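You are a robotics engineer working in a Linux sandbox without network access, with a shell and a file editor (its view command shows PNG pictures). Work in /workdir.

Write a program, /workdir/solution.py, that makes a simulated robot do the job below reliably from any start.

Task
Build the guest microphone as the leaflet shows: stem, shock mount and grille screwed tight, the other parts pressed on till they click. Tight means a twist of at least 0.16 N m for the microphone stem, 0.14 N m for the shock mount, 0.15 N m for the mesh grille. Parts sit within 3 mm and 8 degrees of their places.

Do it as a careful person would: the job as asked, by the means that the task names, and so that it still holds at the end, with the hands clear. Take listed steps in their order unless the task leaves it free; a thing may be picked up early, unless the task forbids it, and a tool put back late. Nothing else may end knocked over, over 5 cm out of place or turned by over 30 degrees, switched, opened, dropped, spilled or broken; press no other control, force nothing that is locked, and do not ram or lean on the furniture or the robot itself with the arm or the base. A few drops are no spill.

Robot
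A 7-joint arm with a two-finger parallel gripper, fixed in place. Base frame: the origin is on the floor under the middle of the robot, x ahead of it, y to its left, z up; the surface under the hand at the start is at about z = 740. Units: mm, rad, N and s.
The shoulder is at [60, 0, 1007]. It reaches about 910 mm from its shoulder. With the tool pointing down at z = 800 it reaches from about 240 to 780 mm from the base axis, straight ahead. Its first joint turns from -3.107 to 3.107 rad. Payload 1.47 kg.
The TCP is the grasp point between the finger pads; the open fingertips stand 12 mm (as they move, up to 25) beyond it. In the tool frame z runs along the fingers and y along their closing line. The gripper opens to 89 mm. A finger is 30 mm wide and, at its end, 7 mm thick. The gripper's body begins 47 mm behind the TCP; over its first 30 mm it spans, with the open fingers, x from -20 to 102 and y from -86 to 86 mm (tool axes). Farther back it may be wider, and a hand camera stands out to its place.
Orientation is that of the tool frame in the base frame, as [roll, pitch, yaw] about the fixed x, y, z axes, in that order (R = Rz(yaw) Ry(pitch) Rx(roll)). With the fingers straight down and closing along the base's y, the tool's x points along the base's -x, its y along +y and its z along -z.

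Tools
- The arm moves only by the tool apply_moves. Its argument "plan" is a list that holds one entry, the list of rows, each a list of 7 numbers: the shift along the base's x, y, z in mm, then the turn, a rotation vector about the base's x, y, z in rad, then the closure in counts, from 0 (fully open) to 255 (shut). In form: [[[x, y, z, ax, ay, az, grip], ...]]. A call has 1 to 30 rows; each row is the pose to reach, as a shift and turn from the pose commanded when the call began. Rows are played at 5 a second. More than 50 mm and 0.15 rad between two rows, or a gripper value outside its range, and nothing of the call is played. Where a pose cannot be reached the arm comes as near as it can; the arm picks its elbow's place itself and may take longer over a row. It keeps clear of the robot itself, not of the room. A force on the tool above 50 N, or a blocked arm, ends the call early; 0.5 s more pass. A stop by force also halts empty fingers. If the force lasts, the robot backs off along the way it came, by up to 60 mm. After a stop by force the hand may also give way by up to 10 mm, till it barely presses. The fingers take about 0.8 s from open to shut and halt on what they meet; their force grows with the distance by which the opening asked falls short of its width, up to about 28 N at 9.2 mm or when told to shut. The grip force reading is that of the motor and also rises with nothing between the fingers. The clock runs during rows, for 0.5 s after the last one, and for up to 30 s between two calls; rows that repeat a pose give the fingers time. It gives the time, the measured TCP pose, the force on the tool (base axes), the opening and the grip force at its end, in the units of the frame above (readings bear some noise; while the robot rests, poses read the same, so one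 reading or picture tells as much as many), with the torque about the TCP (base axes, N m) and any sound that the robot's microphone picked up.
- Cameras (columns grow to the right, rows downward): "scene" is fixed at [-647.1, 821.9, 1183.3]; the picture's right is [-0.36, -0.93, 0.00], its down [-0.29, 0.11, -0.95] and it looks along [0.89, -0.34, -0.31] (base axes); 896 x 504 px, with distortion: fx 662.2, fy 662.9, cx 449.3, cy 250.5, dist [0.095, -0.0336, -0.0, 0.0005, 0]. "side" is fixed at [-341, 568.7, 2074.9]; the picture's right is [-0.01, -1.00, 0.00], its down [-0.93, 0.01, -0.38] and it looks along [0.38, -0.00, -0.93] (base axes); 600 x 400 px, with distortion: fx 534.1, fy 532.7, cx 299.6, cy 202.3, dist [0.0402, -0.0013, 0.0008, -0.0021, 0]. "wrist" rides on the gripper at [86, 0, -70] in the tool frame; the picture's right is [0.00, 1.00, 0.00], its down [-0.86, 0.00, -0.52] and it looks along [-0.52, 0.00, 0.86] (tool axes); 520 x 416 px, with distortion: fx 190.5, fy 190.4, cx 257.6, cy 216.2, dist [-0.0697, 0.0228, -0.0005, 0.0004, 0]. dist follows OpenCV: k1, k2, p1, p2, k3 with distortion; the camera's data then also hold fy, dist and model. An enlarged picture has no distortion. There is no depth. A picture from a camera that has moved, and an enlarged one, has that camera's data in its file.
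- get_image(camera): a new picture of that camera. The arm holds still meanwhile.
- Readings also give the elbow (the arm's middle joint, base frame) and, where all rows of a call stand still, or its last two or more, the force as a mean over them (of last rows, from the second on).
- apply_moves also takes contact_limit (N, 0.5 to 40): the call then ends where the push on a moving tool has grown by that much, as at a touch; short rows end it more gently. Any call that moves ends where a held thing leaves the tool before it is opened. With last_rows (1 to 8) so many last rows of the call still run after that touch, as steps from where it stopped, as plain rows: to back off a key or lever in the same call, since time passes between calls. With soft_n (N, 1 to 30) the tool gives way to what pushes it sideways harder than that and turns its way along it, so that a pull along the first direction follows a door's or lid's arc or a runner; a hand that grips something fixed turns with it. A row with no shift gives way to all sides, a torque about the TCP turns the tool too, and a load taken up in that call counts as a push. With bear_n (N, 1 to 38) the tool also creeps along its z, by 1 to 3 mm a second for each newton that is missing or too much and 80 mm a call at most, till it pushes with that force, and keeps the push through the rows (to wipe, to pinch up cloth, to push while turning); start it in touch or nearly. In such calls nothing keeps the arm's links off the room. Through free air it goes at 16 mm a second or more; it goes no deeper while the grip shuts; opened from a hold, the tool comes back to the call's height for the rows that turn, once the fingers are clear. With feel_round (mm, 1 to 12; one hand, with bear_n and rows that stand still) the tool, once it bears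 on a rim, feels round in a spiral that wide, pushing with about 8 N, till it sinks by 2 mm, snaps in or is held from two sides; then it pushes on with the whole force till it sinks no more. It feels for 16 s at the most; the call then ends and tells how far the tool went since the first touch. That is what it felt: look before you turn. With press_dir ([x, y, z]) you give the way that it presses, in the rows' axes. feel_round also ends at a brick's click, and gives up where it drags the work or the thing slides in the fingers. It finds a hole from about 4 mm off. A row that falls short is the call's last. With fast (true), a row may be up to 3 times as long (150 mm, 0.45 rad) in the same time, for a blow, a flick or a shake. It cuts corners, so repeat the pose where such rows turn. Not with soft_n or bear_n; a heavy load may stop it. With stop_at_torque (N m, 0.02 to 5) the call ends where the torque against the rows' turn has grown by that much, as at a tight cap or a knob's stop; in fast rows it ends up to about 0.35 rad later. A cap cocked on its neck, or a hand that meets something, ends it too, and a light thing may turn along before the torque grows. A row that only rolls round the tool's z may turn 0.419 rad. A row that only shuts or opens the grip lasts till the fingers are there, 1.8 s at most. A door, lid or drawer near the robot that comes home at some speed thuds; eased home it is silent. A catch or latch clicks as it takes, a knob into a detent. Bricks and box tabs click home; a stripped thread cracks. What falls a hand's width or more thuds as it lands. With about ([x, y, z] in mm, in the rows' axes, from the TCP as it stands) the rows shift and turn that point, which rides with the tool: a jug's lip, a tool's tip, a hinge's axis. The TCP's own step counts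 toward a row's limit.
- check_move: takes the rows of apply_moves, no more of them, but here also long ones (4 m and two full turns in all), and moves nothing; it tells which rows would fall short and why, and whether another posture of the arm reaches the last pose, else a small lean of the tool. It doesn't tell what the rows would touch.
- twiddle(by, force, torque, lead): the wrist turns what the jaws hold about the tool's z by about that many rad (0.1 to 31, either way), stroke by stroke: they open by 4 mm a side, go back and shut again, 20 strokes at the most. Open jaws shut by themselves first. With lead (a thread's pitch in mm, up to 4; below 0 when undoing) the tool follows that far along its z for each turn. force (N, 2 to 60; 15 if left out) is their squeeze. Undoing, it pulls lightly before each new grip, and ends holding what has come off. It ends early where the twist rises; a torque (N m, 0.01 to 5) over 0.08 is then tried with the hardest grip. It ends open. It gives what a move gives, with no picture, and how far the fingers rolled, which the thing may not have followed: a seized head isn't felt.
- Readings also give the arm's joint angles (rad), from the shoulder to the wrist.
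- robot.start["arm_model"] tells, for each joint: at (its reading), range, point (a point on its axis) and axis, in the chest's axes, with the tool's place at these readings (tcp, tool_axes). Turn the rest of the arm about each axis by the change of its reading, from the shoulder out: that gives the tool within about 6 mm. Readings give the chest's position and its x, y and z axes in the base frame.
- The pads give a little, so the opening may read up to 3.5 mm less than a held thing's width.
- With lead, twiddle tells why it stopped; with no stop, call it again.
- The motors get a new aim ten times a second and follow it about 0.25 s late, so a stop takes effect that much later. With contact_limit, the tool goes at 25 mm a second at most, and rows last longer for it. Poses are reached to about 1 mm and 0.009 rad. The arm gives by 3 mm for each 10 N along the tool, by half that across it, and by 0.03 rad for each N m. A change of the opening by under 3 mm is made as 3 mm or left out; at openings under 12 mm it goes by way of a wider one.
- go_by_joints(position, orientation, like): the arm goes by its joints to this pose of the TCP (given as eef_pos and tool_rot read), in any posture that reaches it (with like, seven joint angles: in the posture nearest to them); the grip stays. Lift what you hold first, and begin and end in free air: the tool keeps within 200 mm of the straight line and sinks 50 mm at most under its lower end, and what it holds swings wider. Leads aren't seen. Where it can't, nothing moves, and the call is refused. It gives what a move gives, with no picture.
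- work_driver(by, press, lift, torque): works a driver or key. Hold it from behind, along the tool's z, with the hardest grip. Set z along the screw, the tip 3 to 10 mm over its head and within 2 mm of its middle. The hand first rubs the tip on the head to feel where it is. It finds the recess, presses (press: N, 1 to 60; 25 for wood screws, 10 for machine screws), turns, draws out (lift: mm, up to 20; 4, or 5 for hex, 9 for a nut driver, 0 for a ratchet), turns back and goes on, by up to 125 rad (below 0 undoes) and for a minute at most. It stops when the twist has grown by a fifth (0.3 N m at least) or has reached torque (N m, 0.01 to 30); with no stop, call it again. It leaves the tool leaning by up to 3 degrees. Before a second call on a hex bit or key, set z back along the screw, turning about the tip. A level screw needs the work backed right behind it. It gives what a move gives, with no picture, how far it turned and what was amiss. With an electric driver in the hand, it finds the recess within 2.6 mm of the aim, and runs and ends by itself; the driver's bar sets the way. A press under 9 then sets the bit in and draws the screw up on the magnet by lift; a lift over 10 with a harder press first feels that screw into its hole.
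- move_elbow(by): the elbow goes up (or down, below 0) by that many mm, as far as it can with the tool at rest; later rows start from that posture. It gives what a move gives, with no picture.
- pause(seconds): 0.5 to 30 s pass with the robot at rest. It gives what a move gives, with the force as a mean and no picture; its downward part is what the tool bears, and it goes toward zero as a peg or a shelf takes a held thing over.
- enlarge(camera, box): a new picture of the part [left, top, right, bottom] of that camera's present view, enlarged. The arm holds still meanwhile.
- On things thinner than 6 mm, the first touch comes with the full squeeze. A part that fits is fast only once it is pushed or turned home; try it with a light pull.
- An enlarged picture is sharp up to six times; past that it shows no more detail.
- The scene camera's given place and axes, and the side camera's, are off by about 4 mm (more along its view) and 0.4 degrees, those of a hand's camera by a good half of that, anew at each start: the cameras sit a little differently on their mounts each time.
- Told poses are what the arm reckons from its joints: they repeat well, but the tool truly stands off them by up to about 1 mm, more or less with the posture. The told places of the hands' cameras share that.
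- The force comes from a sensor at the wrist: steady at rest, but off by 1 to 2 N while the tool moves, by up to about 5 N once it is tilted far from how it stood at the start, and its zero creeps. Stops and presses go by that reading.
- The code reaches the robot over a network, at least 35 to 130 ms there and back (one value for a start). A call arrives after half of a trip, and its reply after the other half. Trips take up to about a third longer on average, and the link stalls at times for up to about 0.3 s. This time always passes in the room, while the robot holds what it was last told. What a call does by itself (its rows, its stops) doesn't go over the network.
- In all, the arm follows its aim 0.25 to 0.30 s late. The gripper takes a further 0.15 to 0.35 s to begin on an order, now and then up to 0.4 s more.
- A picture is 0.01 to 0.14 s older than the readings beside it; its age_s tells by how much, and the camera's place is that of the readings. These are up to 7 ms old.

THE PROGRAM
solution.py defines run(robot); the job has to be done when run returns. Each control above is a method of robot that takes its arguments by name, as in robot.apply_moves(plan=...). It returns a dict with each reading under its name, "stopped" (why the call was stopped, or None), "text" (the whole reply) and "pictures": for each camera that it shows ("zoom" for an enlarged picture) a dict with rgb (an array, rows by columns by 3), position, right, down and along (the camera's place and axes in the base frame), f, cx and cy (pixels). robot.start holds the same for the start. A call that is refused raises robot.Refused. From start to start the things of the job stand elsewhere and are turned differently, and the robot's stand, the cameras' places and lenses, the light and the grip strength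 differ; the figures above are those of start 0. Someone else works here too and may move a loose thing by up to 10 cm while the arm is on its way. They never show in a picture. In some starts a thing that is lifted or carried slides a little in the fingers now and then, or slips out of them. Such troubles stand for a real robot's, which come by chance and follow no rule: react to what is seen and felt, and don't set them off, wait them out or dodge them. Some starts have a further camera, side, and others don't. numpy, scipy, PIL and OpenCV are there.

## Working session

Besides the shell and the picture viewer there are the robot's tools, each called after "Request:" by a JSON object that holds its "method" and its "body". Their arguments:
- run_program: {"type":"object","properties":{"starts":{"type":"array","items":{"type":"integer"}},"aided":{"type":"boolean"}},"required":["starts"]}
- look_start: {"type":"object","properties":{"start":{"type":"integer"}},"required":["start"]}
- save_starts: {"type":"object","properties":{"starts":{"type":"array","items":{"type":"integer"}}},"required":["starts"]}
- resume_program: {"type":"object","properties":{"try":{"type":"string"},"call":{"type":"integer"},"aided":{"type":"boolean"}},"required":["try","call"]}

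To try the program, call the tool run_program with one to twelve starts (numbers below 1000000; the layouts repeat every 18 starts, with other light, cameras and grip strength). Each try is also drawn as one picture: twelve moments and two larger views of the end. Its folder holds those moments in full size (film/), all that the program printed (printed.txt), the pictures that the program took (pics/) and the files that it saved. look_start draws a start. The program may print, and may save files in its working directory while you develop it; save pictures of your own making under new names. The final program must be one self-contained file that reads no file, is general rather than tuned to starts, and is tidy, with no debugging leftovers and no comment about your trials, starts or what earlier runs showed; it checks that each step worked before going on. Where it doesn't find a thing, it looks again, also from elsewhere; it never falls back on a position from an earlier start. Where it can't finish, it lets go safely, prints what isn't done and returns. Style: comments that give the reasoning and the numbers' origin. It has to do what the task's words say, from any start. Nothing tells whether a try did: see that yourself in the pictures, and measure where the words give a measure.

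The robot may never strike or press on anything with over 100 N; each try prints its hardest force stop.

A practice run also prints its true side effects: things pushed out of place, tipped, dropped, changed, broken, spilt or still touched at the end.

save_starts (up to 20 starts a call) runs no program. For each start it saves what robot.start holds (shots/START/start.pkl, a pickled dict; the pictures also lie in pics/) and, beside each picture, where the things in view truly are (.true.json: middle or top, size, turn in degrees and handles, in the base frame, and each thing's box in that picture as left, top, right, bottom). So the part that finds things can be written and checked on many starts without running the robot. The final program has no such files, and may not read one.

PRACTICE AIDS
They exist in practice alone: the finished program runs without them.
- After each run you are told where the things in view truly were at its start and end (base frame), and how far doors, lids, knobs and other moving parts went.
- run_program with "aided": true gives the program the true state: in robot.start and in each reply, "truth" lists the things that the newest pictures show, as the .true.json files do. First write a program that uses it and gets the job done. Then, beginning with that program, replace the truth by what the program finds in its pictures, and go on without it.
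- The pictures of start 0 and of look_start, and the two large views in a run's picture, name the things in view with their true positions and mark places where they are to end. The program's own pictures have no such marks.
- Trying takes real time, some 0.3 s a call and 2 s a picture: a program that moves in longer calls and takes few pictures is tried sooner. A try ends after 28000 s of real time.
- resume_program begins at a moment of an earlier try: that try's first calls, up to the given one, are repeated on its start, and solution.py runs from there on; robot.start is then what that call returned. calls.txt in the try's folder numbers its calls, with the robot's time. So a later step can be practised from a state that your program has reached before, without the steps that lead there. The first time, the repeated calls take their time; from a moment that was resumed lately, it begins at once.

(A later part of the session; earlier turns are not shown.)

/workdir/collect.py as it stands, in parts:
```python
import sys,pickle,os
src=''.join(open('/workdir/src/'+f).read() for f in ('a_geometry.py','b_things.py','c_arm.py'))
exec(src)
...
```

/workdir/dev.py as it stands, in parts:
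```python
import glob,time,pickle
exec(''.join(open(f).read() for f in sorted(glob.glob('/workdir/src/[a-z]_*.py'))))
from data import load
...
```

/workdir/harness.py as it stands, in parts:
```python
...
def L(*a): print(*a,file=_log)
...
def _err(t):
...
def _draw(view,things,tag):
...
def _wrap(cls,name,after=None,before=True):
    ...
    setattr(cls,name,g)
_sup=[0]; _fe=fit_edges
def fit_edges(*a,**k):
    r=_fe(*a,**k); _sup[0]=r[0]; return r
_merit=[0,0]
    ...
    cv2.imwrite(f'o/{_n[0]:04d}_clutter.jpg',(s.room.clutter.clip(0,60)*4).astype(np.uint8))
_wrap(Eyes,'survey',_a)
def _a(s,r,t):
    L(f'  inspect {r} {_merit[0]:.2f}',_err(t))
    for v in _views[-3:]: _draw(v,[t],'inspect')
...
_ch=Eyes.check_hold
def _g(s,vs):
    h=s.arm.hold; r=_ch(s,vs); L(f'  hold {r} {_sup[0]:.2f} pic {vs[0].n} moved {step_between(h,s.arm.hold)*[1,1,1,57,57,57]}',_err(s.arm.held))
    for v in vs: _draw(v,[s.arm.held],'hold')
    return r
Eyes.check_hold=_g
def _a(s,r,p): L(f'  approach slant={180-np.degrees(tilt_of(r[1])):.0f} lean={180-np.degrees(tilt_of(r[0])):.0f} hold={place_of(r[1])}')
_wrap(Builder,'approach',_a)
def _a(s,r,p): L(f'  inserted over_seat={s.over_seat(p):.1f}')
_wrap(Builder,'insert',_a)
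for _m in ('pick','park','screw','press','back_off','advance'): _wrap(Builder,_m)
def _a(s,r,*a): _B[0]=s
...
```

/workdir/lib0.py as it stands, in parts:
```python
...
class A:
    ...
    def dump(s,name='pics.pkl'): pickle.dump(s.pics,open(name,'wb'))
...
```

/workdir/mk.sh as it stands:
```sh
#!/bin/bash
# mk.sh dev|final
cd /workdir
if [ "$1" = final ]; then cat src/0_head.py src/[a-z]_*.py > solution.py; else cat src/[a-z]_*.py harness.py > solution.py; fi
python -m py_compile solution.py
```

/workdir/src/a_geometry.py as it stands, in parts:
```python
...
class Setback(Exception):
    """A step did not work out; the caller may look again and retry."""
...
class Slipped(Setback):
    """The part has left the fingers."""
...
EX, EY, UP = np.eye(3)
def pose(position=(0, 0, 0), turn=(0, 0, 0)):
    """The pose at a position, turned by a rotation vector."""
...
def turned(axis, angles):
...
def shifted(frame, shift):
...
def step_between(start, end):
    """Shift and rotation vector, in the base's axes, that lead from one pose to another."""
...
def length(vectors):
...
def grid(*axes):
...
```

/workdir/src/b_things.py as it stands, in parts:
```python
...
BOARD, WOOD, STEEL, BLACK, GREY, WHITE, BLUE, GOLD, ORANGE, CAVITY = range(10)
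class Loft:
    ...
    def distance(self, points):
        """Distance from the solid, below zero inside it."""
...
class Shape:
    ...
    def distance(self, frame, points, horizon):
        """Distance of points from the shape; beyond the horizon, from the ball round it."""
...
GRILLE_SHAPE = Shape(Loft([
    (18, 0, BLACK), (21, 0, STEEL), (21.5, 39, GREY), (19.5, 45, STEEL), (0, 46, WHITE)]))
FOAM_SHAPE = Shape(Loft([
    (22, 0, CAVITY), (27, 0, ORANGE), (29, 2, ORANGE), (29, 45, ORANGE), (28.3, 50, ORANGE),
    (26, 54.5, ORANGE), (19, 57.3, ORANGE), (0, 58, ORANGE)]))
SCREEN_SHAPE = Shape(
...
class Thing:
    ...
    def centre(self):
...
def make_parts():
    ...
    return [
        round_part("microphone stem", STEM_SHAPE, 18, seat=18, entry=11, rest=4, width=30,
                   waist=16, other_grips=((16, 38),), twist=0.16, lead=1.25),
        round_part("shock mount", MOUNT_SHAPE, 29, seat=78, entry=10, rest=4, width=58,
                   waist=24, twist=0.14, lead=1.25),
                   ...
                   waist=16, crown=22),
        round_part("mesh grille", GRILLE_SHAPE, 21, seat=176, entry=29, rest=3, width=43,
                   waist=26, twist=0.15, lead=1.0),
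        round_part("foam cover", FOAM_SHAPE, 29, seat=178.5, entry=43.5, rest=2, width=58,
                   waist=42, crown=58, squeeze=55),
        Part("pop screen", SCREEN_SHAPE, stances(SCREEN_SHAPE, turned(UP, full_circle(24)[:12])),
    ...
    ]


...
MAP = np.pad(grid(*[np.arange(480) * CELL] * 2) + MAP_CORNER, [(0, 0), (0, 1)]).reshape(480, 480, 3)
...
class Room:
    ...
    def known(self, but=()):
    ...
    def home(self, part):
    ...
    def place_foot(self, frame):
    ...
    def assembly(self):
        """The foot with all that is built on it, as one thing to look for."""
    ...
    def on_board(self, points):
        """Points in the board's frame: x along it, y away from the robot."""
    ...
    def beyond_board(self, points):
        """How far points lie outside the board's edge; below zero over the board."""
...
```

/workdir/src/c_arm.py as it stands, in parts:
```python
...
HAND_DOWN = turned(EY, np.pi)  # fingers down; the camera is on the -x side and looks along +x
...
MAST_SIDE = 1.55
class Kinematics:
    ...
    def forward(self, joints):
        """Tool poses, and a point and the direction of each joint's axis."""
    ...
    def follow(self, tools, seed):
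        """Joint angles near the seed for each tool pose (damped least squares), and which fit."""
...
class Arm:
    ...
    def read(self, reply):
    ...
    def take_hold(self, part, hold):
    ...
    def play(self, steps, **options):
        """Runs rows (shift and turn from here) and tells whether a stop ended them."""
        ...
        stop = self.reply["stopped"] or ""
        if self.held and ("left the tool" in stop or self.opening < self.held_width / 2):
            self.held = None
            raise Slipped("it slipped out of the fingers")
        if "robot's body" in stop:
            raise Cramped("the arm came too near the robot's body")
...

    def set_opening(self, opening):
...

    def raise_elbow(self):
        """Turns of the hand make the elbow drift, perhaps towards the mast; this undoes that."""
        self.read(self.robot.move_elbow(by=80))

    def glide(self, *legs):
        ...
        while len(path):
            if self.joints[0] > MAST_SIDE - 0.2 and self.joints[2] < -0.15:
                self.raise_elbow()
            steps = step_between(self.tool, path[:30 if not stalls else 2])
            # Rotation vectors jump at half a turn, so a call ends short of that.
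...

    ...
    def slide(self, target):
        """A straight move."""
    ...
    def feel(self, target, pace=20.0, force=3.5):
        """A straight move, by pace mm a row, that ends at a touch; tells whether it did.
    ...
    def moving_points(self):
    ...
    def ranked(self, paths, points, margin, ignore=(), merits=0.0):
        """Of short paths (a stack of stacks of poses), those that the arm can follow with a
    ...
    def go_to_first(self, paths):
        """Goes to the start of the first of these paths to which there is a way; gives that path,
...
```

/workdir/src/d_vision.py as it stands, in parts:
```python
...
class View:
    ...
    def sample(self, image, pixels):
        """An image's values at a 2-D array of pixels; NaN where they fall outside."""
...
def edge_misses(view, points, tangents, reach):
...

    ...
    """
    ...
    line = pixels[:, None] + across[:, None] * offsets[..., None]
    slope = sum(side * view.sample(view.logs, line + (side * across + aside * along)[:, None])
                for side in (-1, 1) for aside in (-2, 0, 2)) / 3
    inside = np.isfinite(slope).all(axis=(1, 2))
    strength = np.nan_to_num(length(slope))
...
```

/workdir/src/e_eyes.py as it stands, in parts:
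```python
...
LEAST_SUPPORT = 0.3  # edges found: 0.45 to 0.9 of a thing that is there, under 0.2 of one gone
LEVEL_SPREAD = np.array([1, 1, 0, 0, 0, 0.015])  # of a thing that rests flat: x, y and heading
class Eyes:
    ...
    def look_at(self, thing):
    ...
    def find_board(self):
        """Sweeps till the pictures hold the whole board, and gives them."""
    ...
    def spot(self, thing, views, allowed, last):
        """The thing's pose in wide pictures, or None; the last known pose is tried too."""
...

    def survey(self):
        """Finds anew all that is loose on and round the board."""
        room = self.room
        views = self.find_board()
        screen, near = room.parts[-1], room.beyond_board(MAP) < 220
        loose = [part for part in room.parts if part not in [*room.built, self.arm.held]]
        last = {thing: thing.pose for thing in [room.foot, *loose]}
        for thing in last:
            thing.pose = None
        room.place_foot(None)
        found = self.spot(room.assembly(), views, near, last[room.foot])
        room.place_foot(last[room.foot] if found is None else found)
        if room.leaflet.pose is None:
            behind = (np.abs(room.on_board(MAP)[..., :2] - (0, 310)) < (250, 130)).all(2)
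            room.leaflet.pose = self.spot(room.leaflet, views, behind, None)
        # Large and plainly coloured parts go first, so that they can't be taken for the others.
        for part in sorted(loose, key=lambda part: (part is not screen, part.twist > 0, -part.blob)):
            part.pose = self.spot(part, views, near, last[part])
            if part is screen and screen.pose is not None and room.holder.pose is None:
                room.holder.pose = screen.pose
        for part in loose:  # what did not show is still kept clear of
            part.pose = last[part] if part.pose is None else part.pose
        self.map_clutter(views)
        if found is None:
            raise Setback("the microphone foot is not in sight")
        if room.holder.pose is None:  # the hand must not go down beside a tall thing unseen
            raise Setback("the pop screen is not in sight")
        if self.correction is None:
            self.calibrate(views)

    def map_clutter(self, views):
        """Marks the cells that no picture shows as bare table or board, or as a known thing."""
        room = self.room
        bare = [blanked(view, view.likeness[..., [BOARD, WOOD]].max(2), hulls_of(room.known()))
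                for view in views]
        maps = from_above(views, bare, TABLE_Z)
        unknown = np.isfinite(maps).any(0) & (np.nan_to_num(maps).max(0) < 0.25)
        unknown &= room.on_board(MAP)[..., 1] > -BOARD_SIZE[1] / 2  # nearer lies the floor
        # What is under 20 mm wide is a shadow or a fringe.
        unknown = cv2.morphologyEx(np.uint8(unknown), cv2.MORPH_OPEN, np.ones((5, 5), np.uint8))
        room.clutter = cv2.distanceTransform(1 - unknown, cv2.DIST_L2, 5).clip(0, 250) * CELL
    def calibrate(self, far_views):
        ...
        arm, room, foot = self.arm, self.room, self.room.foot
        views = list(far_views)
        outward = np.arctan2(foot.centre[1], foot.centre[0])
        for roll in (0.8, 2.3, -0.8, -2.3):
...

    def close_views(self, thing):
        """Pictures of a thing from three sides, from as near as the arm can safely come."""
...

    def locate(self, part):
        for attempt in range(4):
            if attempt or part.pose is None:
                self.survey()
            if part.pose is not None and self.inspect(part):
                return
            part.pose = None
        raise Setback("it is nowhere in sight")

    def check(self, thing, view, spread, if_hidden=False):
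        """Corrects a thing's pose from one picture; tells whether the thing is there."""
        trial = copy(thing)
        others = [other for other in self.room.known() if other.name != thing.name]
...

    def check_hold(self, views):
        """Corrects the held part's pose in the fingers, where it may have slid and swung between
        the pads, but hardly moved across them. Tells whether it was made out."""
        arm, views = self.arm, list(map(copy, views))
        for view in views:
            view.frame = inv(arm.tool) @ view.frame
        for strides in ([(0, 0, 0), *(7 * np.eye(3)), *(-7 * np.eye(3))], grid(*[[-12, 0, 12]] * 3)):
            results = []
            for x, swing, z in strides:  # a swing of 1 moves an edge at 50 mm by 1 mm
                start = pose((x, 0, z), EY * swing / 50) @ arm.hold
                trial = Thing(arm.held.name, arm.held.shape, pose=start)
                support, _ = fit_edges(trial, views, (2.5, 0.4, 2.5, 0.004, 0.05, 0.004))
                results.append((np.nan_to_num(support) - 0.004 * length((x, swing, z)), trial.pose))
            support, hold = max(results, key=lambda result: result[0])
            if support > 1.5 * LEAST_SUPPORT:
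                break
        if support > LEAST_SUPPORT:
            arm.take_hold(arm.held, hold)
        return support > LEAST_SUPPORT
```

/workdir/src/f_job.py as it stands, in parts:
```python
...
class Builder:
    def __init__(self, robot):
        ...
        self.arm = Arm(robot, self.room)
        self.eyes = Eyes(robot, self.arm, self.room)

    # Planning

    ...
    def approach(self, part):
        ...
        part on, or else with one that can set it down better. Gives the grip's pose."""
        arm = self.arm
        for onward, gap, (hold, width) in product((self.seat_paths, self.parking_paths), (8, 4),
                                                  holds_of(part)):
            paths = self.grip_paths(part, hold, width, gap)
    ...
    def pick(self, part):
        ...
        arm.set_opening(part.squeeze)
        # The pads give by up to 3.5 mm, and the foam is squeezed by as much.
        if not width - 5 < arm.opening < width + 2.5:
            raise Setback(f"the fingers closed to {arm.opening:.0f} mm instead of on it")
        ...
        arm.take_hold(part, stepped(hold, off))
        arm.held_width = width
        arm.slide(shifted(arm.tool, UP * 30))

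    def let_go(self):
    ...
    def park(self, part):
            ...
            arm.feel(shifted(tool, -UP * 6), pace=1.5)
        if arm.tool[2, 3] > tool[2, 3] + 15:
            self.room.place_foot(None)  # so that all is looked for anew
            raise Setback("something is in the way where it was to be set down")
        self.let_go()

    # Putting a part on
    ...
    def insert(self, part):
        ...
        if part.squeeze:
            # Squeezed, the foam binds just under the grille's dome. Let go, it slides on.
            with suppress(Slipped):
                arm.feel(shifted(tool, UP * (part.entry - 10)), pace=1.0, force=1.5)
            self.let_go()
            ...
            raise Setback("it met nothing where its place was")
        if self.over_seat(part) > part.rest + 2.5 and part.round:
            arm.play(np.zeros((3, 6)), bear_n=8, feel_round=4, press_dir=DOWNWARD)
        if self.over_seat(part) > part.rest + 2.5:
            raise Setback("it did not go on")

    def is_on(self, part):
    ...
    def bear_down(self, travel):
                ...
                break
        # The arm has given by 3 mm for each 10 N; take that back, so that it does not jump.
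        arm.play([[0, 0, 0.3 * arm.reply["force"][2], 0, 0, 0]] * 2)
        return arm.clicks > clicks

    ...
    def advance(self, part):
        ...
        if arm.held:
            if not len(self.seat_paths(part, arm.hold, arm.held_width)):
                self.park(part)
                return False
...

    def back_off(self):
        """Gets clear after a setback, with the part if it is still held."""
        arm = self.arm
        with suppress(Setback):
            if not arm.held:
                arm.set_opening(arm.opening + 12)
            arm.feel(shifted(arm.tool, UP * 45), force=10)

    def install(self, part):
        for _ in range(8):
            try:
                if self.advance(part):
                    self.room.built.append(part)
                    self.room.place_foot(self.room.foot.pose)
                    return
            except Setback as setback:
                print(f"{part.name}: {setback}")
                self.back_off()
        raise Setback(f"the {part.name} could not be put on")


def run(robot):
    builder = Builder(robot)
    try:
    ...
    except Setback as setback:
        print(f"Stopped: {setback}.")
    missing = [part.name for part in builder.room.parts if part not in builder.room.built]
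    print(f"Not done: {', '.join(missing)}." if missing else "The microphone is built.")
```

View /workdir/v/m.jpg

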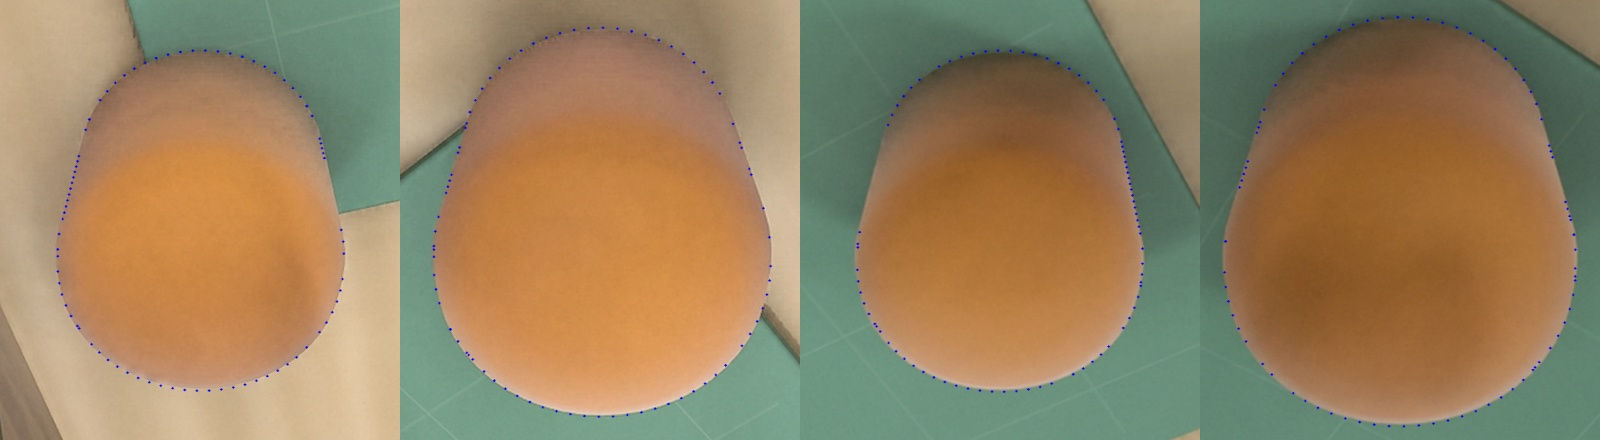

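```bash
cd /workdir; grep -n "TRUTH\| pop" runs/023_start11/log.txt | cut -c1-160 | head; python - <<'E'
import re
def sub(f,a,b,n=1):
    s=open(f).read(); assert s.count(a)>=1,(f,a); open(f,'w').write(s.replace(a,b) if n==0 else s.replace(a,b,n))
B,C,D,E_,F=['src/'+x for x in('b_things.py','c_arm.py','d_vision.py','e_eyes.py','f_job.py')]
sub(B,"""    (18, 0, BLACK), (21, 0, STEEL), (21.5, 39, GREY), (19.5, 45, STEEL), (0, 46, WHITE)]))""",
"""    (18, 0, BLACK), (21, 0, STEEL), (21, 8, STEEL), (21.5, 39, GREY), (19.5, 45, STEEL),
    (0, 46, WHITE)]))""")
sub(B,"""    (22, 0, CAVITY), (27, 0, ORANGE), (29, 2, ORANGE), (29, 45, ORANGE), (28.3, 50, ORANGE),
    (26, 54.5, ORANGE), (19, 57.3, ORANGE), (0, 58, ORANGE)]))""",
"""    (22, 0, CAVITY), (26.7, 0, ORANGE), (28.7, 2, ORANGE), (28.7, 45, ORANGE), (28, 50, ORANGE),
    (25.7, 54.5, ORANGE), (19, 57.3, ORANGE), (0, 58, ORANGE)]))""")
sub(B,"entry=11, rest=4,","entry=11, rest=4.5,")
sub(B,"entry=10, rest=4,","entry=10, rest=4.5,")
sub(B,"entry=29, rest=3,","entry=29, rest=3.5,")
sub(B,"squeeze=55","squeeze=50")
sub(D,"""    slope = sum(side * view.sample(view.logs, line + (side * across + aside * along)[:, None])
                for side in (-1, 1) for aside in (-2, 0, 2)) / 3
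""","""    along = along * np.maximum(0.6 * per_mm, 1)[:, None]  # a mean over 3 mm evens the mesh out
    slope = sum(side * view.sample(view.logs, line + (side * across + aside * along)[:, None])
                for side in (-1, 1) for aside in range(-2, 3)) / 5
""")
# arm
sub(C,"""        if self.held and ("left the tool" in stop or self.opening < self.held_width / 2):
            self.held = None
            raise Slipped("it slipped out of the fingers")
""","""        if self.held and self.opening < self.held_width / 2:
            self.held = None
            raise Slipped("it slipped out of the fingers")
        if self.held and "left the tool" in stop:
            raise Slipped("the pads no longer feel it")
""")
sub(C,'''    def raise_elbow(self):
        """Turns of the hand make the elbow drift, perhaps towards the mast; this undoes that."""
        self.read(self.robot.move_elbow(by=80))
''','''    def relax(self):
        """Lets the hand give way till it no longer presses on anything."""
        self.play(np.zeros((8, 6)), soft_n=1)

    def right_elbow(self, slack):
        """The elbow drifts aside as the hand turns. Past the slack (mm), it is put upright."""
        joints, _ = self.kinematics.follow(self.tool[None], self.joints)
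        if length(self.kinematics.forward(joints)[1][0, 3] - self.reply["elbow"]) > slack:
            with suppress(self.robot.Refused):
                self.read(self.robot.move_elbow(by=80))
''')
sub(C,"""            if self.joints[0] > MAST_SIDE - 0.2 and self.joints[2] < -0.15:
                self.raise_elbow()
            steps""","""            if stalls or len(path) > 8:
                self.right_elbow(15 if self.joints[0] > MAST_SIDE - 0.2 else 45)
            steps""")
# eyes
s=open(E_).read()
a=s.index('    def survey(self):'); b=s.index('    def map_clutter')
s=s[:a]+'''    def survey(self):
        """Finds anew all that is loose on and round the board."""
        room = self.room
        views = self.find_board()
        self.sort_out(views)
        if self.correction is None:
            self.calibrate(views)
            for thing in room.known(but=[room.foot]):  # the corrected pictures tell better
                thing.pose = None
            fit_edges(room.board, views, 5 * LEVEL_SPREAD, [room.foot])
            self.sort_out(views)

    def sort_out(self, views):
        """Tells from wide pictures what is where."""
        room = self.room
        screen, near = room.parts[-1], room.beyond_board(MAP) < 220
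        loose = [part for part in room.parts if part not in [*room.built, self.arm.held]]
        last = {thing: thing.pose for thing in [room.foot, *loose]}
        for thing in last:
            thing.pose = None
        room.place_foot(None)
        found = self.spot(room.assembly(), views, near, last[room.foot])
        room.place_foot(last[room.foot] if found is None else found)
        if room.leaflet.pose is None:
            behind = (np.abs(room.on_board(MAP)[..., :2] - (0, 310)) < (250, 130)).all(2)
            room.leaflet.pose = self.spot(room.leaflet, views, behind, None)
        # Large and plainly coloured parts go first, so that they can't be taken for the others.
        for part in sorted(loose, key=lambda part: (part.round, part.twist > 0, -part.blob)):
            part.pose = self.spot(part, views, near, last[part])
            if part is screen and screen.pose is not None and room.holder.pose is None:
                room.holder.pose = screen.pose
        for part in loose:  # what did not show is still kept clear of
            part.pose = last[part] if part.pose is None else part.pose
        self.map_clutter(views)
        if found is None:
            raise Setback("the microphone foot is not in sight")
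        if room.holder.pose is None:  # the hand must not go down beside a tall thing unseen
            raise Setback("the pop screen is not in sight")

'''+s[b:]
a=s.index('        views = list(far_views)\n'); b=s.index('    def close_views')
s=s[:a]+'''        near_views = []
        outward = np.arctan2(foot.centre[1], foot.centre[0])
        for roll in (0.8, 2.3, -0.8, -2.3):
            stations = (pose(foot.centre + np.outer((145, 200, 260), UP))
                        @ turned(UP, outward + np.pi + roll) @ HAND_DOWN)
            paths = arm.ranked(stations[:, None], arm.moving_points(), 25, merits=(40, 20, 0))
            if arm.go_to_first(paths) is not None:
                near_views.append(self.look_at(foot))
        results, others = [], room.known(but=[foot])
        for flip in (0, np.pi):  # from afar, the foot's two ends look alike
            trial = Thing(foot.name, foot.shape, pose=foot.pose @ turned(UP, flip))
            views = list(map(copy, near_views + far_views))
            # The data sheet puts the camera's seat within about 2.5 mm and 0.005 rad.
            _, correction = fit_edges(trial, views, 5 * LEVEL_SPREAD, others,
                                      (8, 6, 4, 3, 2, 2, 1.3, 1.3), [2.5] * 3 + [0.005] * 3)
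            supports = [fit_edges(copy(trial), [view], LEVEL_SPREAD, others, (1.3,))[0]
                        for view in views[:len(near_views)]]
            results.append((np.nan_to_num(supports), trial.pose, correction))
        supports, found, correction = max(results, key=lambda result: result[0].sum())
        if len(supports) < 2 or supports.min() < LEAST_SUPPORT:
            raise Setback("the foot is not where it seemed to be")
        foot.pose, self.correction = found, correction
        for view in far_views:
            view.frame = view.frame @ correction

'''+s[b:]
a=s.index('    def locate(self'); b=s.index('    def check(self')
s=s[:a]+'''    def locate(self, part):
        for attempt in range(5):
            if attempt == 2:  # it may have dropped onto its own place
                part.pose = shifted(self.room.home(part), UP * part.rest)
            elif attempt or part.pose is None:
                self.survey()
            if part.pose is not None and self.inspect(part):
                return
            part.pose = None
        raise Setback("it is nowhere in sight")

'''+s[b:]
a=s.index('    def check_hold(self')
s=s[:a]+'''    def check_hold(self, views):
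        """Corrects the held part's pose in the fingers; tells whether it was made out.

        One camera tells distance poorly, so that stays as it was at the grip, unless the part fits
        the pictures clearly better once it is slid and swung between the pads.
        """
        arm, part, views = self.arm, self.arm.held, list(map(copy, views))
        sight = (part.centre - views[0].eye) @ arm.tool[:3, :3]
        axes = turned(EY, np.arctan2(sight[0], sight[2]))  # the tool's, with z along that line
        for view in views:
            view.frame = inv(arm.tool @ axes) @ view.frame

        def fitted(stride, spread):
            x, swing, z = stride  # a swing of 1 moves the part's far end by about 1 mm
            start = pose((x, 0, z), EY * swing / (1.5 * part.shape.radius)) @ inv(axes) @ arm.hold
            trial = Thing(part.name, part.shape, pose=start)
            support, _ = fit_edges(trial, views, spread)
            return np.nan_to_num(support) - 0.003 * length(stride), axes @ trial.pose

        support, hold = fitted((0, 0, 0), (2.5, 0.4, 0.1, 0.004, 0.008, 0.004))
        strides = grid([-7, 0, 7], [-7, 0, 7], [0])
        if support < 1.5 * LEAST_SUPPORT:
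            strides = grid(*[np.arange(-21, 22, 7)] * 2, [-6, 6])
        slid = max((fitted(stride, (2.5, 0.4, 2.5, 0.004, 0.05, 0.004)) for stride in strides),
                   key=lambda result: result[0])
        if slid[0] > support + 0.12:
            support, hold = slid
        if support > LEAST_SUPPORT:
            arm.take_hold(part, hold)
        return support > LEAST_SUPPORT
'''
open(E_,'w').write(s)
# job
sub(F,"""        self.eyes = Eyes(robot, self.arm, self.room)
""","""        self.eyes = Eyes(robot, self.arm, self.room)
        self.tries = 0  # to put the part on with the present grip
""")
sub(F,"""        # The pads give by up to 3.5 mm, and the foam is squeezed by as much.
        if not width - 5 < arm.opening < width + 2.5:""","""        if not (part.squeeze or width) - 5 < arm.opening < width + 2.5:  # pads give by 3.5 mm""")
sub(F,"""        arm.held_width = width
        arm.slide(shifted(arm.tool, UP * 30))
""","""        arm.held_width, self.tries = width, 0
        if not self.lift():
            raise Setback("it is caught on something")

    def lift(self):
        \"\"\"Raises the hand by 40 mm, pulling only lightly; tells whether it came.\"\"\"
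        arm, start = self.arm, self.arm.tool
        return not (arm.feel(shifted(start, UP * 6), pace=1.5, force=6)
                    or arm.feel(shifted(start, UP * 40), force=8))
""")
sub(F,"""        if arm.tool[2, 3] > tool[2, 3] + 15:
            self.room.place_foot(None)  # so that all is looked for anew
            raise Setback("something is in the way where it was to be set down")
        self.let_go()
""","""        self.let_go()
""")
sub(F,"""        arm = self.arm
        if arm.go_to_first(self.seat_paths(part, arm.hold, arm.held_width)) is None:""","""        arm = self.arm
        self.tries += 1
        if arm.go_to_first(self.seat_paths(part, arm.hold, arm.held_width)) is None:""")
sub(F,"""            # Squeezed, the foam binds just under the grille's dome. Let go, it slides on.
            with suppress(Slipped):
                arm.feel""","""            # Squeezed, the foam binds on the grille: it is set on in a loose grip, and slides down
            # when that opens.
            with suppress(Slipped):
                arm.set_opening(part.width - 3)
                arm.feel""")
sub(F,"""        if self.over_seat(part) > part.rest + 2.5 and part.round:
            arm.play(np.zeros((3, 6)), bear_n=8, feel_round=4, press_dir=DOWNWARD)
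        if self.over_seat(part) > part.rest + 2.5:
            raise Setback("it did not go on")
""","""        # Any rim that it can land on lies 4.5 mm or more over its rest.
        touch, slack = self.over_seat(part), 2.5
        if touch > part.rest + slack and part.round:
            arm.play(np.zeros((3, 6)), bear_n=8, feel_round=4, press_dir=DOWNWARD)
            slack += 2 * (touch - self.over_seat(part) > 2.5)  # it was felt to sink
            touch = self.over_seat(part)
            arm.relax()
        if touch > part.rest + slack:
            raise Setback("it did not go on")
""")
sub(F,"""        # The arm has given by 3 mm for each 10 N; take that back, so that it does not jump.
        arm.play([[0, 0, 0.3 * arm.reply["force"][2], 0, 0, 0]] * 2)
""","""        arm.relax()
""")
sub(F,"""            if not len(self.seat_paths(part, arm.hold, arm.held_width)):
""","""            if self.tries >= 2 or not len(self.seat_paths(part, arm.hold, arm.held_width)):
""")
s=open(F).read()
a=s.index('    def back_off(self'); b=s.index('    def install(self')
s=s[:a]+'''    def back_off(self):
        """Gets clear after a setback: with the part, unless that is gone or caught."""
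        arm, part = self.arm, self.arm.held
        with suppress(Setback):
            # The opening does not tell whether the foam is still there.
            if part and part.squeeze and not self.eyes.check_hold([self.eyes.look_at(part)]):
                arm.held = None
            if arm.held and self.lift():
                return
            arm.held = None
            arm.set_opening(arm.opening + 12)
            arm.feel(arm.tool @ pose(-UP * 45), force=10)

    def retire(self):
        """Sets down what is still held, and takes the hand clear."""
        for _ in range(3):
            with suppress(Setback):
                if self.arm.held:
                    self.park(self.arm.held)
                self.arm.feel(shifted(self.arm.tool, UP * 40), force=10)
                return

'''+s[b:]
s=s.replace("for _ in range(8):\n            try:\n                if self.advance","for _ in range(12):\n            try:\n                if self.advance")
s=s.replace("""        print(f"Stopped: {setback}.")
""","""        print(f"Stopped: {setback}.")
    builder.retire()
""")
open(F,'w').write(s)
# harness
H='harness.py'
s=open(H).read()
s=s.replace("""    r=_fe(*a,**k); _sup[0]=r[0]; return r""","""    r=_fe(*a,**k); _sup[0]=r[0]; _sups.append(r[0]); return r""").replace("_sup=[0];","_sup=[0]; _sups=[];")
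a=s.index('def _g(s,vs)'); b=s.index('Eyes.check_hold=_g')
s=s[:a]+'''def _g(s,vs):
    h=s.arm.hold; p=s.arm.held; del _sups[:]; r=_ch(s,vs); tr=_truth.get(p.name)
    L(f'  hold {r} H0={_sups[0]:.2f} H1={np.nanmax(_sups[1:]):.2f} pic {vs[0].n} moved {step_between(h,s.arm.hold)*[1,1,1,57,57,57]}',_err(p),'tool err',tr and ((p.centre-tr['centre'])@s.arm.tool[:3,:3]).round(1))
    for v in vs: _draw(v,[p],'hold')
    _pk.dump(dict(name=p.name,hold=h,tool=s.arm.tool,opening=s.arm.opening,truth=tr,views=[(cv2.imencode('.jpg',v.rgb,[1,97])[1],v.frame,v.focal,v.middle) for v in vs]),open(f'o/{vs[0].n:04d}_hold.pkl','wb'))
    return r
'''+s[b:]
s=s.replace("""_wrap(Eyes,'survey',_a)""","""_wrap(Eyes,'survey',_a)
def _a(s,r,*a): L('  calibrate supports',np.array(_sups[-10:]))
_wrap(Eyes,'calibrate',_a)""")
s=s.replace("for _m in ('pick','park','screw','press','back_off','advance')","for _m in ('pick','park','screw','press','back_off','advance','retire')")
open(H,'w').write(s)
E
./mk.sh dev && (python t6.py 0 > o0.txt 2>&1 & python t6.py 1 > o1.txt 2>&1; wait; cat o0.txt o1.txt)
```

```text
10:  spot 0.72 0.85 pop screen c=[477.3 321.8 857. ] tilt=1.1 err=[2.3 1.8 0. ] true tilt=0 yaw=-90.1/-90.0
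28:  = pop screen's holder c=[474.9 321.  754.4] tilt=0.5
35:  = pop screen c=[475.8 320.9 857.4] tilt=0.5 err=[0.8 0.9 0.4] true tilt=0 yaw=-90.0/-90.0
121:  TRUTH shock mount [325.0, 308.0, 768.0] -> [365.0, 270.0, 768.0] tilt 0 at #118
124:  TRUTH shock mount [365.0, 270.0, 768.0] -> [374.0, 262.0, 768.0] tilt 0 at #119
143:  spot 1.12 1.13 pop screen c=[475.8 320.9 857.4] tilt=0.5 err=[0.8 0.9 0.4] true tilt=0 yaw=-90.0/-90.0
151:  = pop screen's holder c=[474.9 321.  754.4] tilt=0.5
158:  = pop screen c=[475.8 320.9 857.4] tilt=0.5 err=[0.8 0.9 0.4] true tilt=0 yaw=-90.0/-90.0
339:  #321 t=496.6 n=7 [ -1.39  -1.34  69.02   0.01  -0.02  -0.18 255.  ]  -> [463.9, 51.0, 1032.8] w=42.0 F=[-0.2, -0.5, -0.2] Mz=0.0 q=[ 0.55 -0.28 -0.38  2.1
438:  TRUTH microphone body [459.0, 46.0, 891.0] -> [458.0, 51.0, 930.0] tilt 2 at #397
0 | stem 1.21/0.77 1.9 0 |BAD ount 0.94/0.93 11.7 104 | body 1.43/0.00 2.1 0 | sule 1.28/0.86 1.8 0 | ille 1.25/0.82 1.9 1 | over 1.41/0.78 1.8 0 |BAD reen 1.12/0.00 2.7 0 3
19 | stem 1.18/0.67 0.8 0 | body 1.42/0.00 0.8 0 | sule 1.31/0.95 1.6 0 | ille 1.07/0.69 1.9 0 | over 1.19/0.77 1.6 1 | reen 1.10/0.00 1.7 0 3
22 | stem 1.21/0.68 1.1 0 |BAD ount 1.12/0.96 2.1 5 | body 1.38/0.00 0.2 0 | sule 1.29/0.85 0.8 1 | ille 1.30/0.92 1.1 1 |BAD over 1.13/0.80 2.8 1 | reen 1.07/0.00 1.7 0 3
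24 | stem 1.19/0.73 1.3 0 |BAD ount 1.00/0.98 3.7 14 | body 1.48/0.00 1.1 0 | sule 1.26/0.91 1.0 1 | ille 1.30/0.72 1.0 0 | over 1.31/0.76 1.8 0 | reen 1.15/0.00 0.9 0 3
26 | stem 1.21/0.76 1.8 0 |BAD ount 0.98/0.95 3.0 16 | body 1.41/0.00 1.9 0 | sule 1.31/0.63 2.5 0 | ille 1.26/0.75 1.7 1 | over 1.35/0.80 1.4 0 | reen 0.95/0.00 1.8 0 3
28 | stem 1.21/0.72 1.0 0 |BAD ount 0.92/0.92 1.6 16 | body 1.34/0.00 1.5 0 | sule 1.11/0.73 1.8 0 | ille 1.14/0.60 1.8 1 | over 1.25/0.72 2.2 1 | reen 0.98/0.00 0.9 0 3
30 | stem 1.16/0.67 1.7 0 |BAD ount 1.03/0.94 3.8 16 | body 1.43/0.00 1.0 0 | sule 1.24/0.88 2.0 0 | ille 1.27/0.85 0.2 0 | over 1.34/0.78 1.4 1 | reen 1.20/0.00 2.0 0 3
32 | stem 1.20/0.74 1.2 0 |BAD ount 0.94/0.92 4.6 15 | body 1.35/0.00 2.2 0 | sule 1.06/0.69 1.7 0 | ille 1.25/0.76 1.7 1 | over 1.31/0.82 1.0 0 | reen 1.10/0.00 1.7 0 3
35 | stem 1.13/0.68 1.6 0 |BAD ount 0.93/0.92 13.4 114 | body 1.35/0.00 1.7 0 | sule 1.36/0.93 2.5 0 | ille 1.13/0.91 2.0 1 | over 1.10/0.72 2.5 1 |BAD reen 0.95/0.00 3.4 0 3
3 | stem 1.17/0.68 1.5 0 |BAD ount 0.95/0.93 12.7 103 | body 1.38/0.00 1.7 0 | sule 1.20/0.70 1.6 0 | ille 1.23/0.66 1.1 2 | over 1.32/0.72 1.0 0 | reen 1.07/0.00 1.4 0 4
20 | stem 1.16/0.69 1.0 0 |BAD ount 1.03/1.02 3.8 11 | body 1.52/0.00 1.7 0 | sule 1.31/0.96 1.6 0 | ille 1.11/0.59 1.1 1 |BAD over 1.21/0.77 3.0 1 | reen 1.18/0.00 1.6 0 3
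23 | stem 1.20/0.77 1.5 0 |BAD ount 1.03/0.97 4.1 15 | body 1.47/0.00 1.5 0 | sule 1.33/0.89 0.8 0 | ille 1.20/0.61 1.2 1 | over 1.22/0.77 1.5 0 | reen 1.13/0.00 1.2 0 3
25 | stem 1.21/0.74 0.7 0 |BAD ount 1.06/0.99 3.1 15 | body 1.38/0.00 1.0 0 | sule 1.31/0.87 1.3 0 | ille 1.25/0.70 0.6 0 | over 1.40/0.73 0.9 0 | reen 1.14/0.00 1.2 0 3
27 | stem 1.13/0.69 1.1 0 |BAD ount 0.99/0.98 11.1 106 | body 1.42/0.00 1.9 0 |BAD sule 1.13/0.90 1.9 4 | ille 1.32/0.82 1.8 1 | over 1.20/0.78 1.4 0 | reen 1.17/0.00 1.6 0 3
29 | stem 1.24/0.76 0.9 0 |BAD ount 1.05/1.01 2.9 11 | body 1.50/0.75 0.9 0 | sule 1.37/0.93 0.5 1 | ille 1.32/0.85 0.9 0 | over 1.40/0.74 1.5 0 | reen 1.11/0.00 1.1 0 3
31 | stem 1.07/0.66 0.9 1 |BAD ount 0.96/0.90 3.2 15 | body 1.35/0.75 1.4 0 | sule 1.17/0.77 0.9 3 | ille 1.23/0.77 1.0 2 | over 1.28/0.76 1.3 1 | reen 1.03/0.00 1.8 0 3
33 | stem 1.24/0.72 1.5 0 | ount 1.48/1.01 1.5 0 | body 1.42/0.00 1.7 0 | sule 1.31/0.91 1.8 0 | ille 1.30/0.83 1.3 1 | over 1.32/0.72 0.9 0 | reen 1.15/0.00 1.8 0 3
```

```bash
cd /workdir; sed -i "s#glob.glob('/workdir/src/\[a-z\]_\*.py')#glob.glob('/workdir/'+__import__('os').environ.get('SRC','src')+'/[a-z]_*.py')#" dev.py; (SRC=src_bak3 python t6.py 0 > o0.txt 2>&1 & SRC=src_bak2 python t6.py 0 > o1.txt 2>&1; wait; cut -c1-75 o0.txt o1.txt); diff src_bak2/b_things.py src_bak3/b_things.py | head -80; diff src_bak2/d_vision.py src_bak3/d_vision.py | head -80
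```

```text
0 | stem 1.23/0.78 1.9 0 |BAD ount 0.94/0.94 11.9 104 | body 1.44/0.00 2.2 
19 | stem 1.18/0.68 0.7 1 | body 1.42/0.00 0.8 0 | sule 1.32/0.95 1.5 0 | i
22 | stem 1.22/0.70 1.1 0 |BAD ount 1.10/0.98 2.2 6 | body 1.38/0.00 0.2 0 
24 | stem 1.19/0.74 1.3 0 |BAD ount 1.01/0.99 3.6 14 | body 1.49/0.00 1.1 0
26 | stem 1.21/0.76 1.8 0 |BAD ount 0.97/0.96 2.8 18 | body 1.41/0.00 1.9 0
28 | stem 1.22/0.74 1.0 0 |BAD ount 0.93/0.93 1.4 16 | body 1.34/0.00 1.5 0
30 | stem 1.17/0.67 1.7 0 |BAD ount 1.02/0.93 4.1 16 | body 1.43/0.00 1.0 0
32 | stem 1.20/0.75 1.2 0 |BAD ount 0.98/0.93 3.9 13 | body 1.35/0.00 2.1 0
35 | stem 1.13/0.69 1.7 0 |BAD ount 0.93/0.92 12.9 114 | body 1.36/0.00 1.7
0 | stem 1.12/0.79 1.9 0 | ount 1.53/0.89 2.1 0 | body 1.35/0.00 2.1 0 | su
19 | stem 1.12/0.76 0.8 0 | body 1.34/0.00 0.8 0 | sule 1.52/0.00 1.5 0 | i
22 | stem 1.18/0.78 1.1 0 | ount 1.49/0.89 1.6 0 | body 1.31/0.00 0.1 0 | s
24 | stem 1.10/0.77 1.3 0 | ount 1.57/0.88 1.2 0 | body 1.42/0.00 1.1 0 | s
26 | stem 1.15/0.76 1.7 0 | ount 1.44/0.92 2.2 0 | body 1.35/0.00 1.9 0 |BA
28 | stem 1.16/0.79 1.0 0 | ount 1.52/0.89 1.5 0 | body 1.23/0.00 1.5 0 |BA
30 | stem 1.11/0.64 1.7 0 | ount 1.63/0.93 1.1 0 | body 1.37/0.00 0.9 0 | s
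32 | stem 1.14/0.80 1.2 0 | ount 1.46/0.77 2.2 0 | body 1.22/0.00 2.2 0 | s
35 | stem 1.08/0.70 1.7 0 |BAD ount 1.39/0.84 2.5 0 | body 1.31/0.00 1.7 0 
24a25,29
>     def moved(self, shift):
>         other = copy(self)
>         other.frame = shifted(self.frame, shift)
>         return other
> 
110a116
>         spots = spots[np.min([loft.distance(spots[:, :3]) for loft in lofts], axis=0) > -0.5]
205c211
<     spins: int = 32  # so many turns about its axis are alike
---
>     round: bool = True
208a215
>     pin: float = 0.0  # the room that they leave between them there
228,229c235,236
<         round_part("microphone body", BODY_SHAPE, 28, seat=96, entry=26, rest=3, width=42,
<                    waist=58, other_grips=((42, 40), (42, 20)), crown=87),
---
>         round_part("microphone body", BODY_SHAPE, 28, seat=96, entry=26, rest=2, width=42,
>                    waist=58, other_grips=((42, 40), (42, 20)), crown=87, pin=16),
238c245
<              width=8, waist=206, spins=2, crown=222),
---
>              width=8, waist=206, round=False, crown=222),
253,255c260
<         self.foot = Thing("microphone foot", FOOT_SHAPE,
<                           stances(FOOT_SHAPE, turned(UP, full_circle(24))), 55,
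<                           (10, 10, 0, 0, 0, 0.15))
---
>         self.foot = Thing("microphone foot", FOOT_SHAPE)
271c276,277
<     def follow_foot(self):
---
>     def place_foot(self, frame):
>         self.foot.pose = frame
273c279,286
<             part.pose = None if self.foot.pose is None else self.home(part)
---
>             part.pose = None if frame is None else self.home(part)
> 
>     def assembly(self):
>         """The foot with all that is built on it, as one thing to look for."""
>         shape = Shape(*FOOT_SHAPE.lofts,
>                       *[loft.moved(part.seat) for part in self.built for loft in part.shape.lofts])
>         return Thing(self.foot.name, shape, stances(shape, turned(UP, full_circle(24))), 55,
>                      (10, 10, 0, 0, 0, 0.15))
130c130,131
<     share of the edges that were found in place, and the correction of the camera.
---
>     share of the edges that were found in place (NaN if too few are in view to tell), and the
>     correction of the camera.
149c150
<             return 0.0, correction
---
>             return np.nan, correction
300c301,302
<             results.append((self.colour(trial.pose[None])[0] + support - doubt, trial.pose))
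---
>             merit = self.colour(trial.pose[None])[0] + np.nan_to_num(support) - doubt
>             results.append((merit, trial.pose))
```

```bash
cd /workdir; python - <<'E'
f='src/b_things.py'; s=open(f).read()
a="        spots = spots[np.min([loft.distance(spots[:, :3]) for loft in lofts], axis=0) > -0.5]\n"
assert a in s
s=s.replace(a,"""        outside = spots[:, :3] + 0.3 * spots[:, 3:6]  # leave out what another piece covers
        spots = spots[np.min([loft.distance(outside) for loft in lofts], axis=0) > 0]
""")
open(f,'w').write(s)
E
./mk.sh dev && (python t6.py 0 > o0.txt 2>&1 & python t6.py 1 > o1.txt 2>&1; wait; cat o0.txt o1.txt); cat t7.py | head -40
```

```text
0 | stem 1.11/0.80 1.9 0 | ount 1.53/0.88 2.1 0 | body 1.34/0.00 2.2 0 | sule 1.47/0.66 1.8 0 | ille 1.28/0.00 1.8 1 | over 1.42/0.83 1.7 0 |BAD reen 1.16/0.00 2.7 0 3
19 | stem 1.12/0.76 0.8 0 | body 1.35/0.00 0.8 0 | sule 1.52/0.00 1.5 0 | ille 1.09/0.00 1.9 0 | over 1.20/0.78 1.6 1 | reen 1.14/0.00 1.7 0 2
22 | stem 1.18/0.78 1.2 0 | ount 1.49/0.88 1.6 0 | body 1.30/0.00 0.2 0 | sule 1.41/0.00 0.8 1 | ille 1.30/0.00 1.1 1 |BAD over 1.15/0.77 2.5 1 | reen 1.08/0.00 1.7 0 3
24 | stem 1.09/0.77 1.3 0 | ount 1.57/0.88 1.2 0 | body 1.42/0.00 1.1 0 | sule 1.46/0.00 1.5 0 | ille 1.30/0.00 1.0 0 | over 1.33/0.80 1.7 0 | reen 1.16/0.00 0.9 0 2
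26 | stem 1.15/0.76 1.7 0 | ount 1.43/0.91 2.2 0 | body 1.38/0.00 1.9 0 |BAD sule 1.47/0.00 2.5 1 | ille 1.26/0.00 1.7 1 | over 1.36/0.79 1.4 0 | reen 0.93/0.00 1.8 0 2
28 | stem 1.14/0.79 1.0 0 | ount 1.52/0.87 1.5 0 | body 1.24/0.00 1.5 0 | sule 1.33/0.00 2.4 2 | ille 1.16/0.00 1.7 1 | over 1.25/0.77 2.2 1 |BAD reen 0.86/0.00 2.6 2 2
30 | stem 1.11/0.63 1.7 0 | ount 1.64/0.93 1.1 0 | body 1.37/0.00 0.9 0 | sule 1.43/0.00 2.1 0 | ille 1.27/0.00 0.2 0 | over 1.34/0.80 1.5 1 | reen 1.26/0.00 1.9 0 2
32 | stem 1.14/0.80 1.2 0 | ount 1.46/0.74 2.2 0 | body 1.22/0.00 2.1 0 | sule 1.23/0.00 1.7 1 | ille 1.27/0.00 1.7 1 | over 1.30/0.82 1.0 0 | reen 1.07/0.00 1.7 0 3
35 | stem 1.09/0.70 1.6 0 |BAD ount 1.39/0.82 2.5 0 | body 1.30/0.00 1.8 0 | sule 1.38/0.54 2.5 0 | ille 1.13/0.00 2.0 1 |BAD over 1.10/0.75 2.6 1 |BAD reen 0.84/0.00 2.8 1 2
3 | stem 1.10/0.73 1.5 0 | ount 1.56/1.09 2.2 0 | body 1.29/0.00 1.7 0 | sule 1.36/1.24 1.6 0 | ille 1.24/0.00 1.1 2 | over 1.33/0.79 0.9 0 | reen 1.08/0.00 1.4 0 3
20 | stem 1.11/0.73 1.0 0 | ount 1.54/1.08 1.6 0 | body 1.45/0.00 1.7 0 | sule 1.51/0.00 1.6 0 | ille 1.13/0.00 1.1 1 |BAD over 1.21/0.76 2.8 1 | reen 1.20/0.00 1.6 0 2
23 | stem 1.16/0.77 1.4 0 | ount 1.58/1.10 1.4 0 | body 1.43/0.00 1.5 0 | sule 1.53/0.00 0.9 0 | ille 1.21/0.00 1.2 1 | over 1.22/0.79 1.5 0 |BAD reen 0.98/0.00 2.9 2 2
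25 | stem 1.13/0.79 0.8 0 | ount 1.56/0.92 0.9 0 | body 1.31/0.65 1.0 0 | sule 1.54/0.00 1.3 0 | ille 1.26/0.00 0.6 0 | over 1.40/0.81 0.8 0 | reen 1.18/0.00 1.2 0 2
27 | stem 1.07/0.72 1.2 0 | ount 1.43/1.13 1.7 0 | body 1.35/0.00 1.9 0 |BAD sule 1.11/0.89 1.6 179 | ille 1.31/0.00 1.8 1 | over 1.22/0.79 1.3 0 | reen 1.17/0.00 1.6 0 2
29 | stem 1.22/0.79 0.9 0 | ount 1.54/0.92 0.8 0 | body 1.45/0.69 0.9 0 | sule 1.56/0.00 0.5 0 | ille 1.33/0.00 0.9 0 | over 1.40/0.81 1.5 0 | reen 1.09/0.00 1.1 0 3
31 |BAD stem 0.69/0.66 5.7 169 | ount 1.56/0.82 1.4 0 | body 1.30/0.66 1.4 0 | sule 1.37/0.00 0.9 3 | ille 1.27/0.00 1.0 2 | over 1.29/0.79 1.3 1 | reen 0.96/0.00 1.8 0 2
33 | stem 1.18/0.73 1.5 0 | ount 1.62/0.90 1.5 0 | body 1.34/0.00 1.7 0 | sule 1.52/0.00 1.8 0 | ille 1.31/0.00 1.2 1 | over 1.34/0.77 0.9 0 | reen 1.12/0.00 1.8 0 3
from dev import *
D=load(); C=pickle.load(open('cal.pkl','rb')); PO=pickle.load(open('poses.pkl','rb'))
ims=[]
for n,k in ((27,3),(31,0)):
    d=D[n]; tr=d['shots'][-1]['truth']
    W=[View(s['pic']) for s in d['shots'] if s['tag']=='wide']
    tint=np.median(np.concatenate([v.tones[v.green] for v in W]),0)
    room=Room(); b=tr['green work board']; room.board.pose=pose((*b['centre'][:2],740),UP*np.radians(b['yaw']))
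    p=room.parts[k]; S_=[s for s in d['shots'] if s['tag']==p.name]
    V=[View(s['pic'],tint) for s in S_]
    for v in V: v.frame=v.frame@C[n]
    t=tr[p.name]; S=Search(p,V,room); G=S.guesses([np.array(t['centre'])],grid(*[[-7,0,7]]*2,[0]))
    R=[S.best([g]) for g in G]
    print(n,t,axis_of(PO[n,p.name]),S.best([PO[n,p.name]])[0])
    for g,r in zip(G,R): print('  ',round(r[0],2),axis_of(g),axis_of(r[1]),S.colour(r[1][None]))
    p.pose=max(R,key=lambda r:r[0])[1]
    ims+=[draw(v,s['pic']['rgb'],[p]) for v,s in zip(V,S_)]
mont(ims,'v/m1.png',3,0.7)
```

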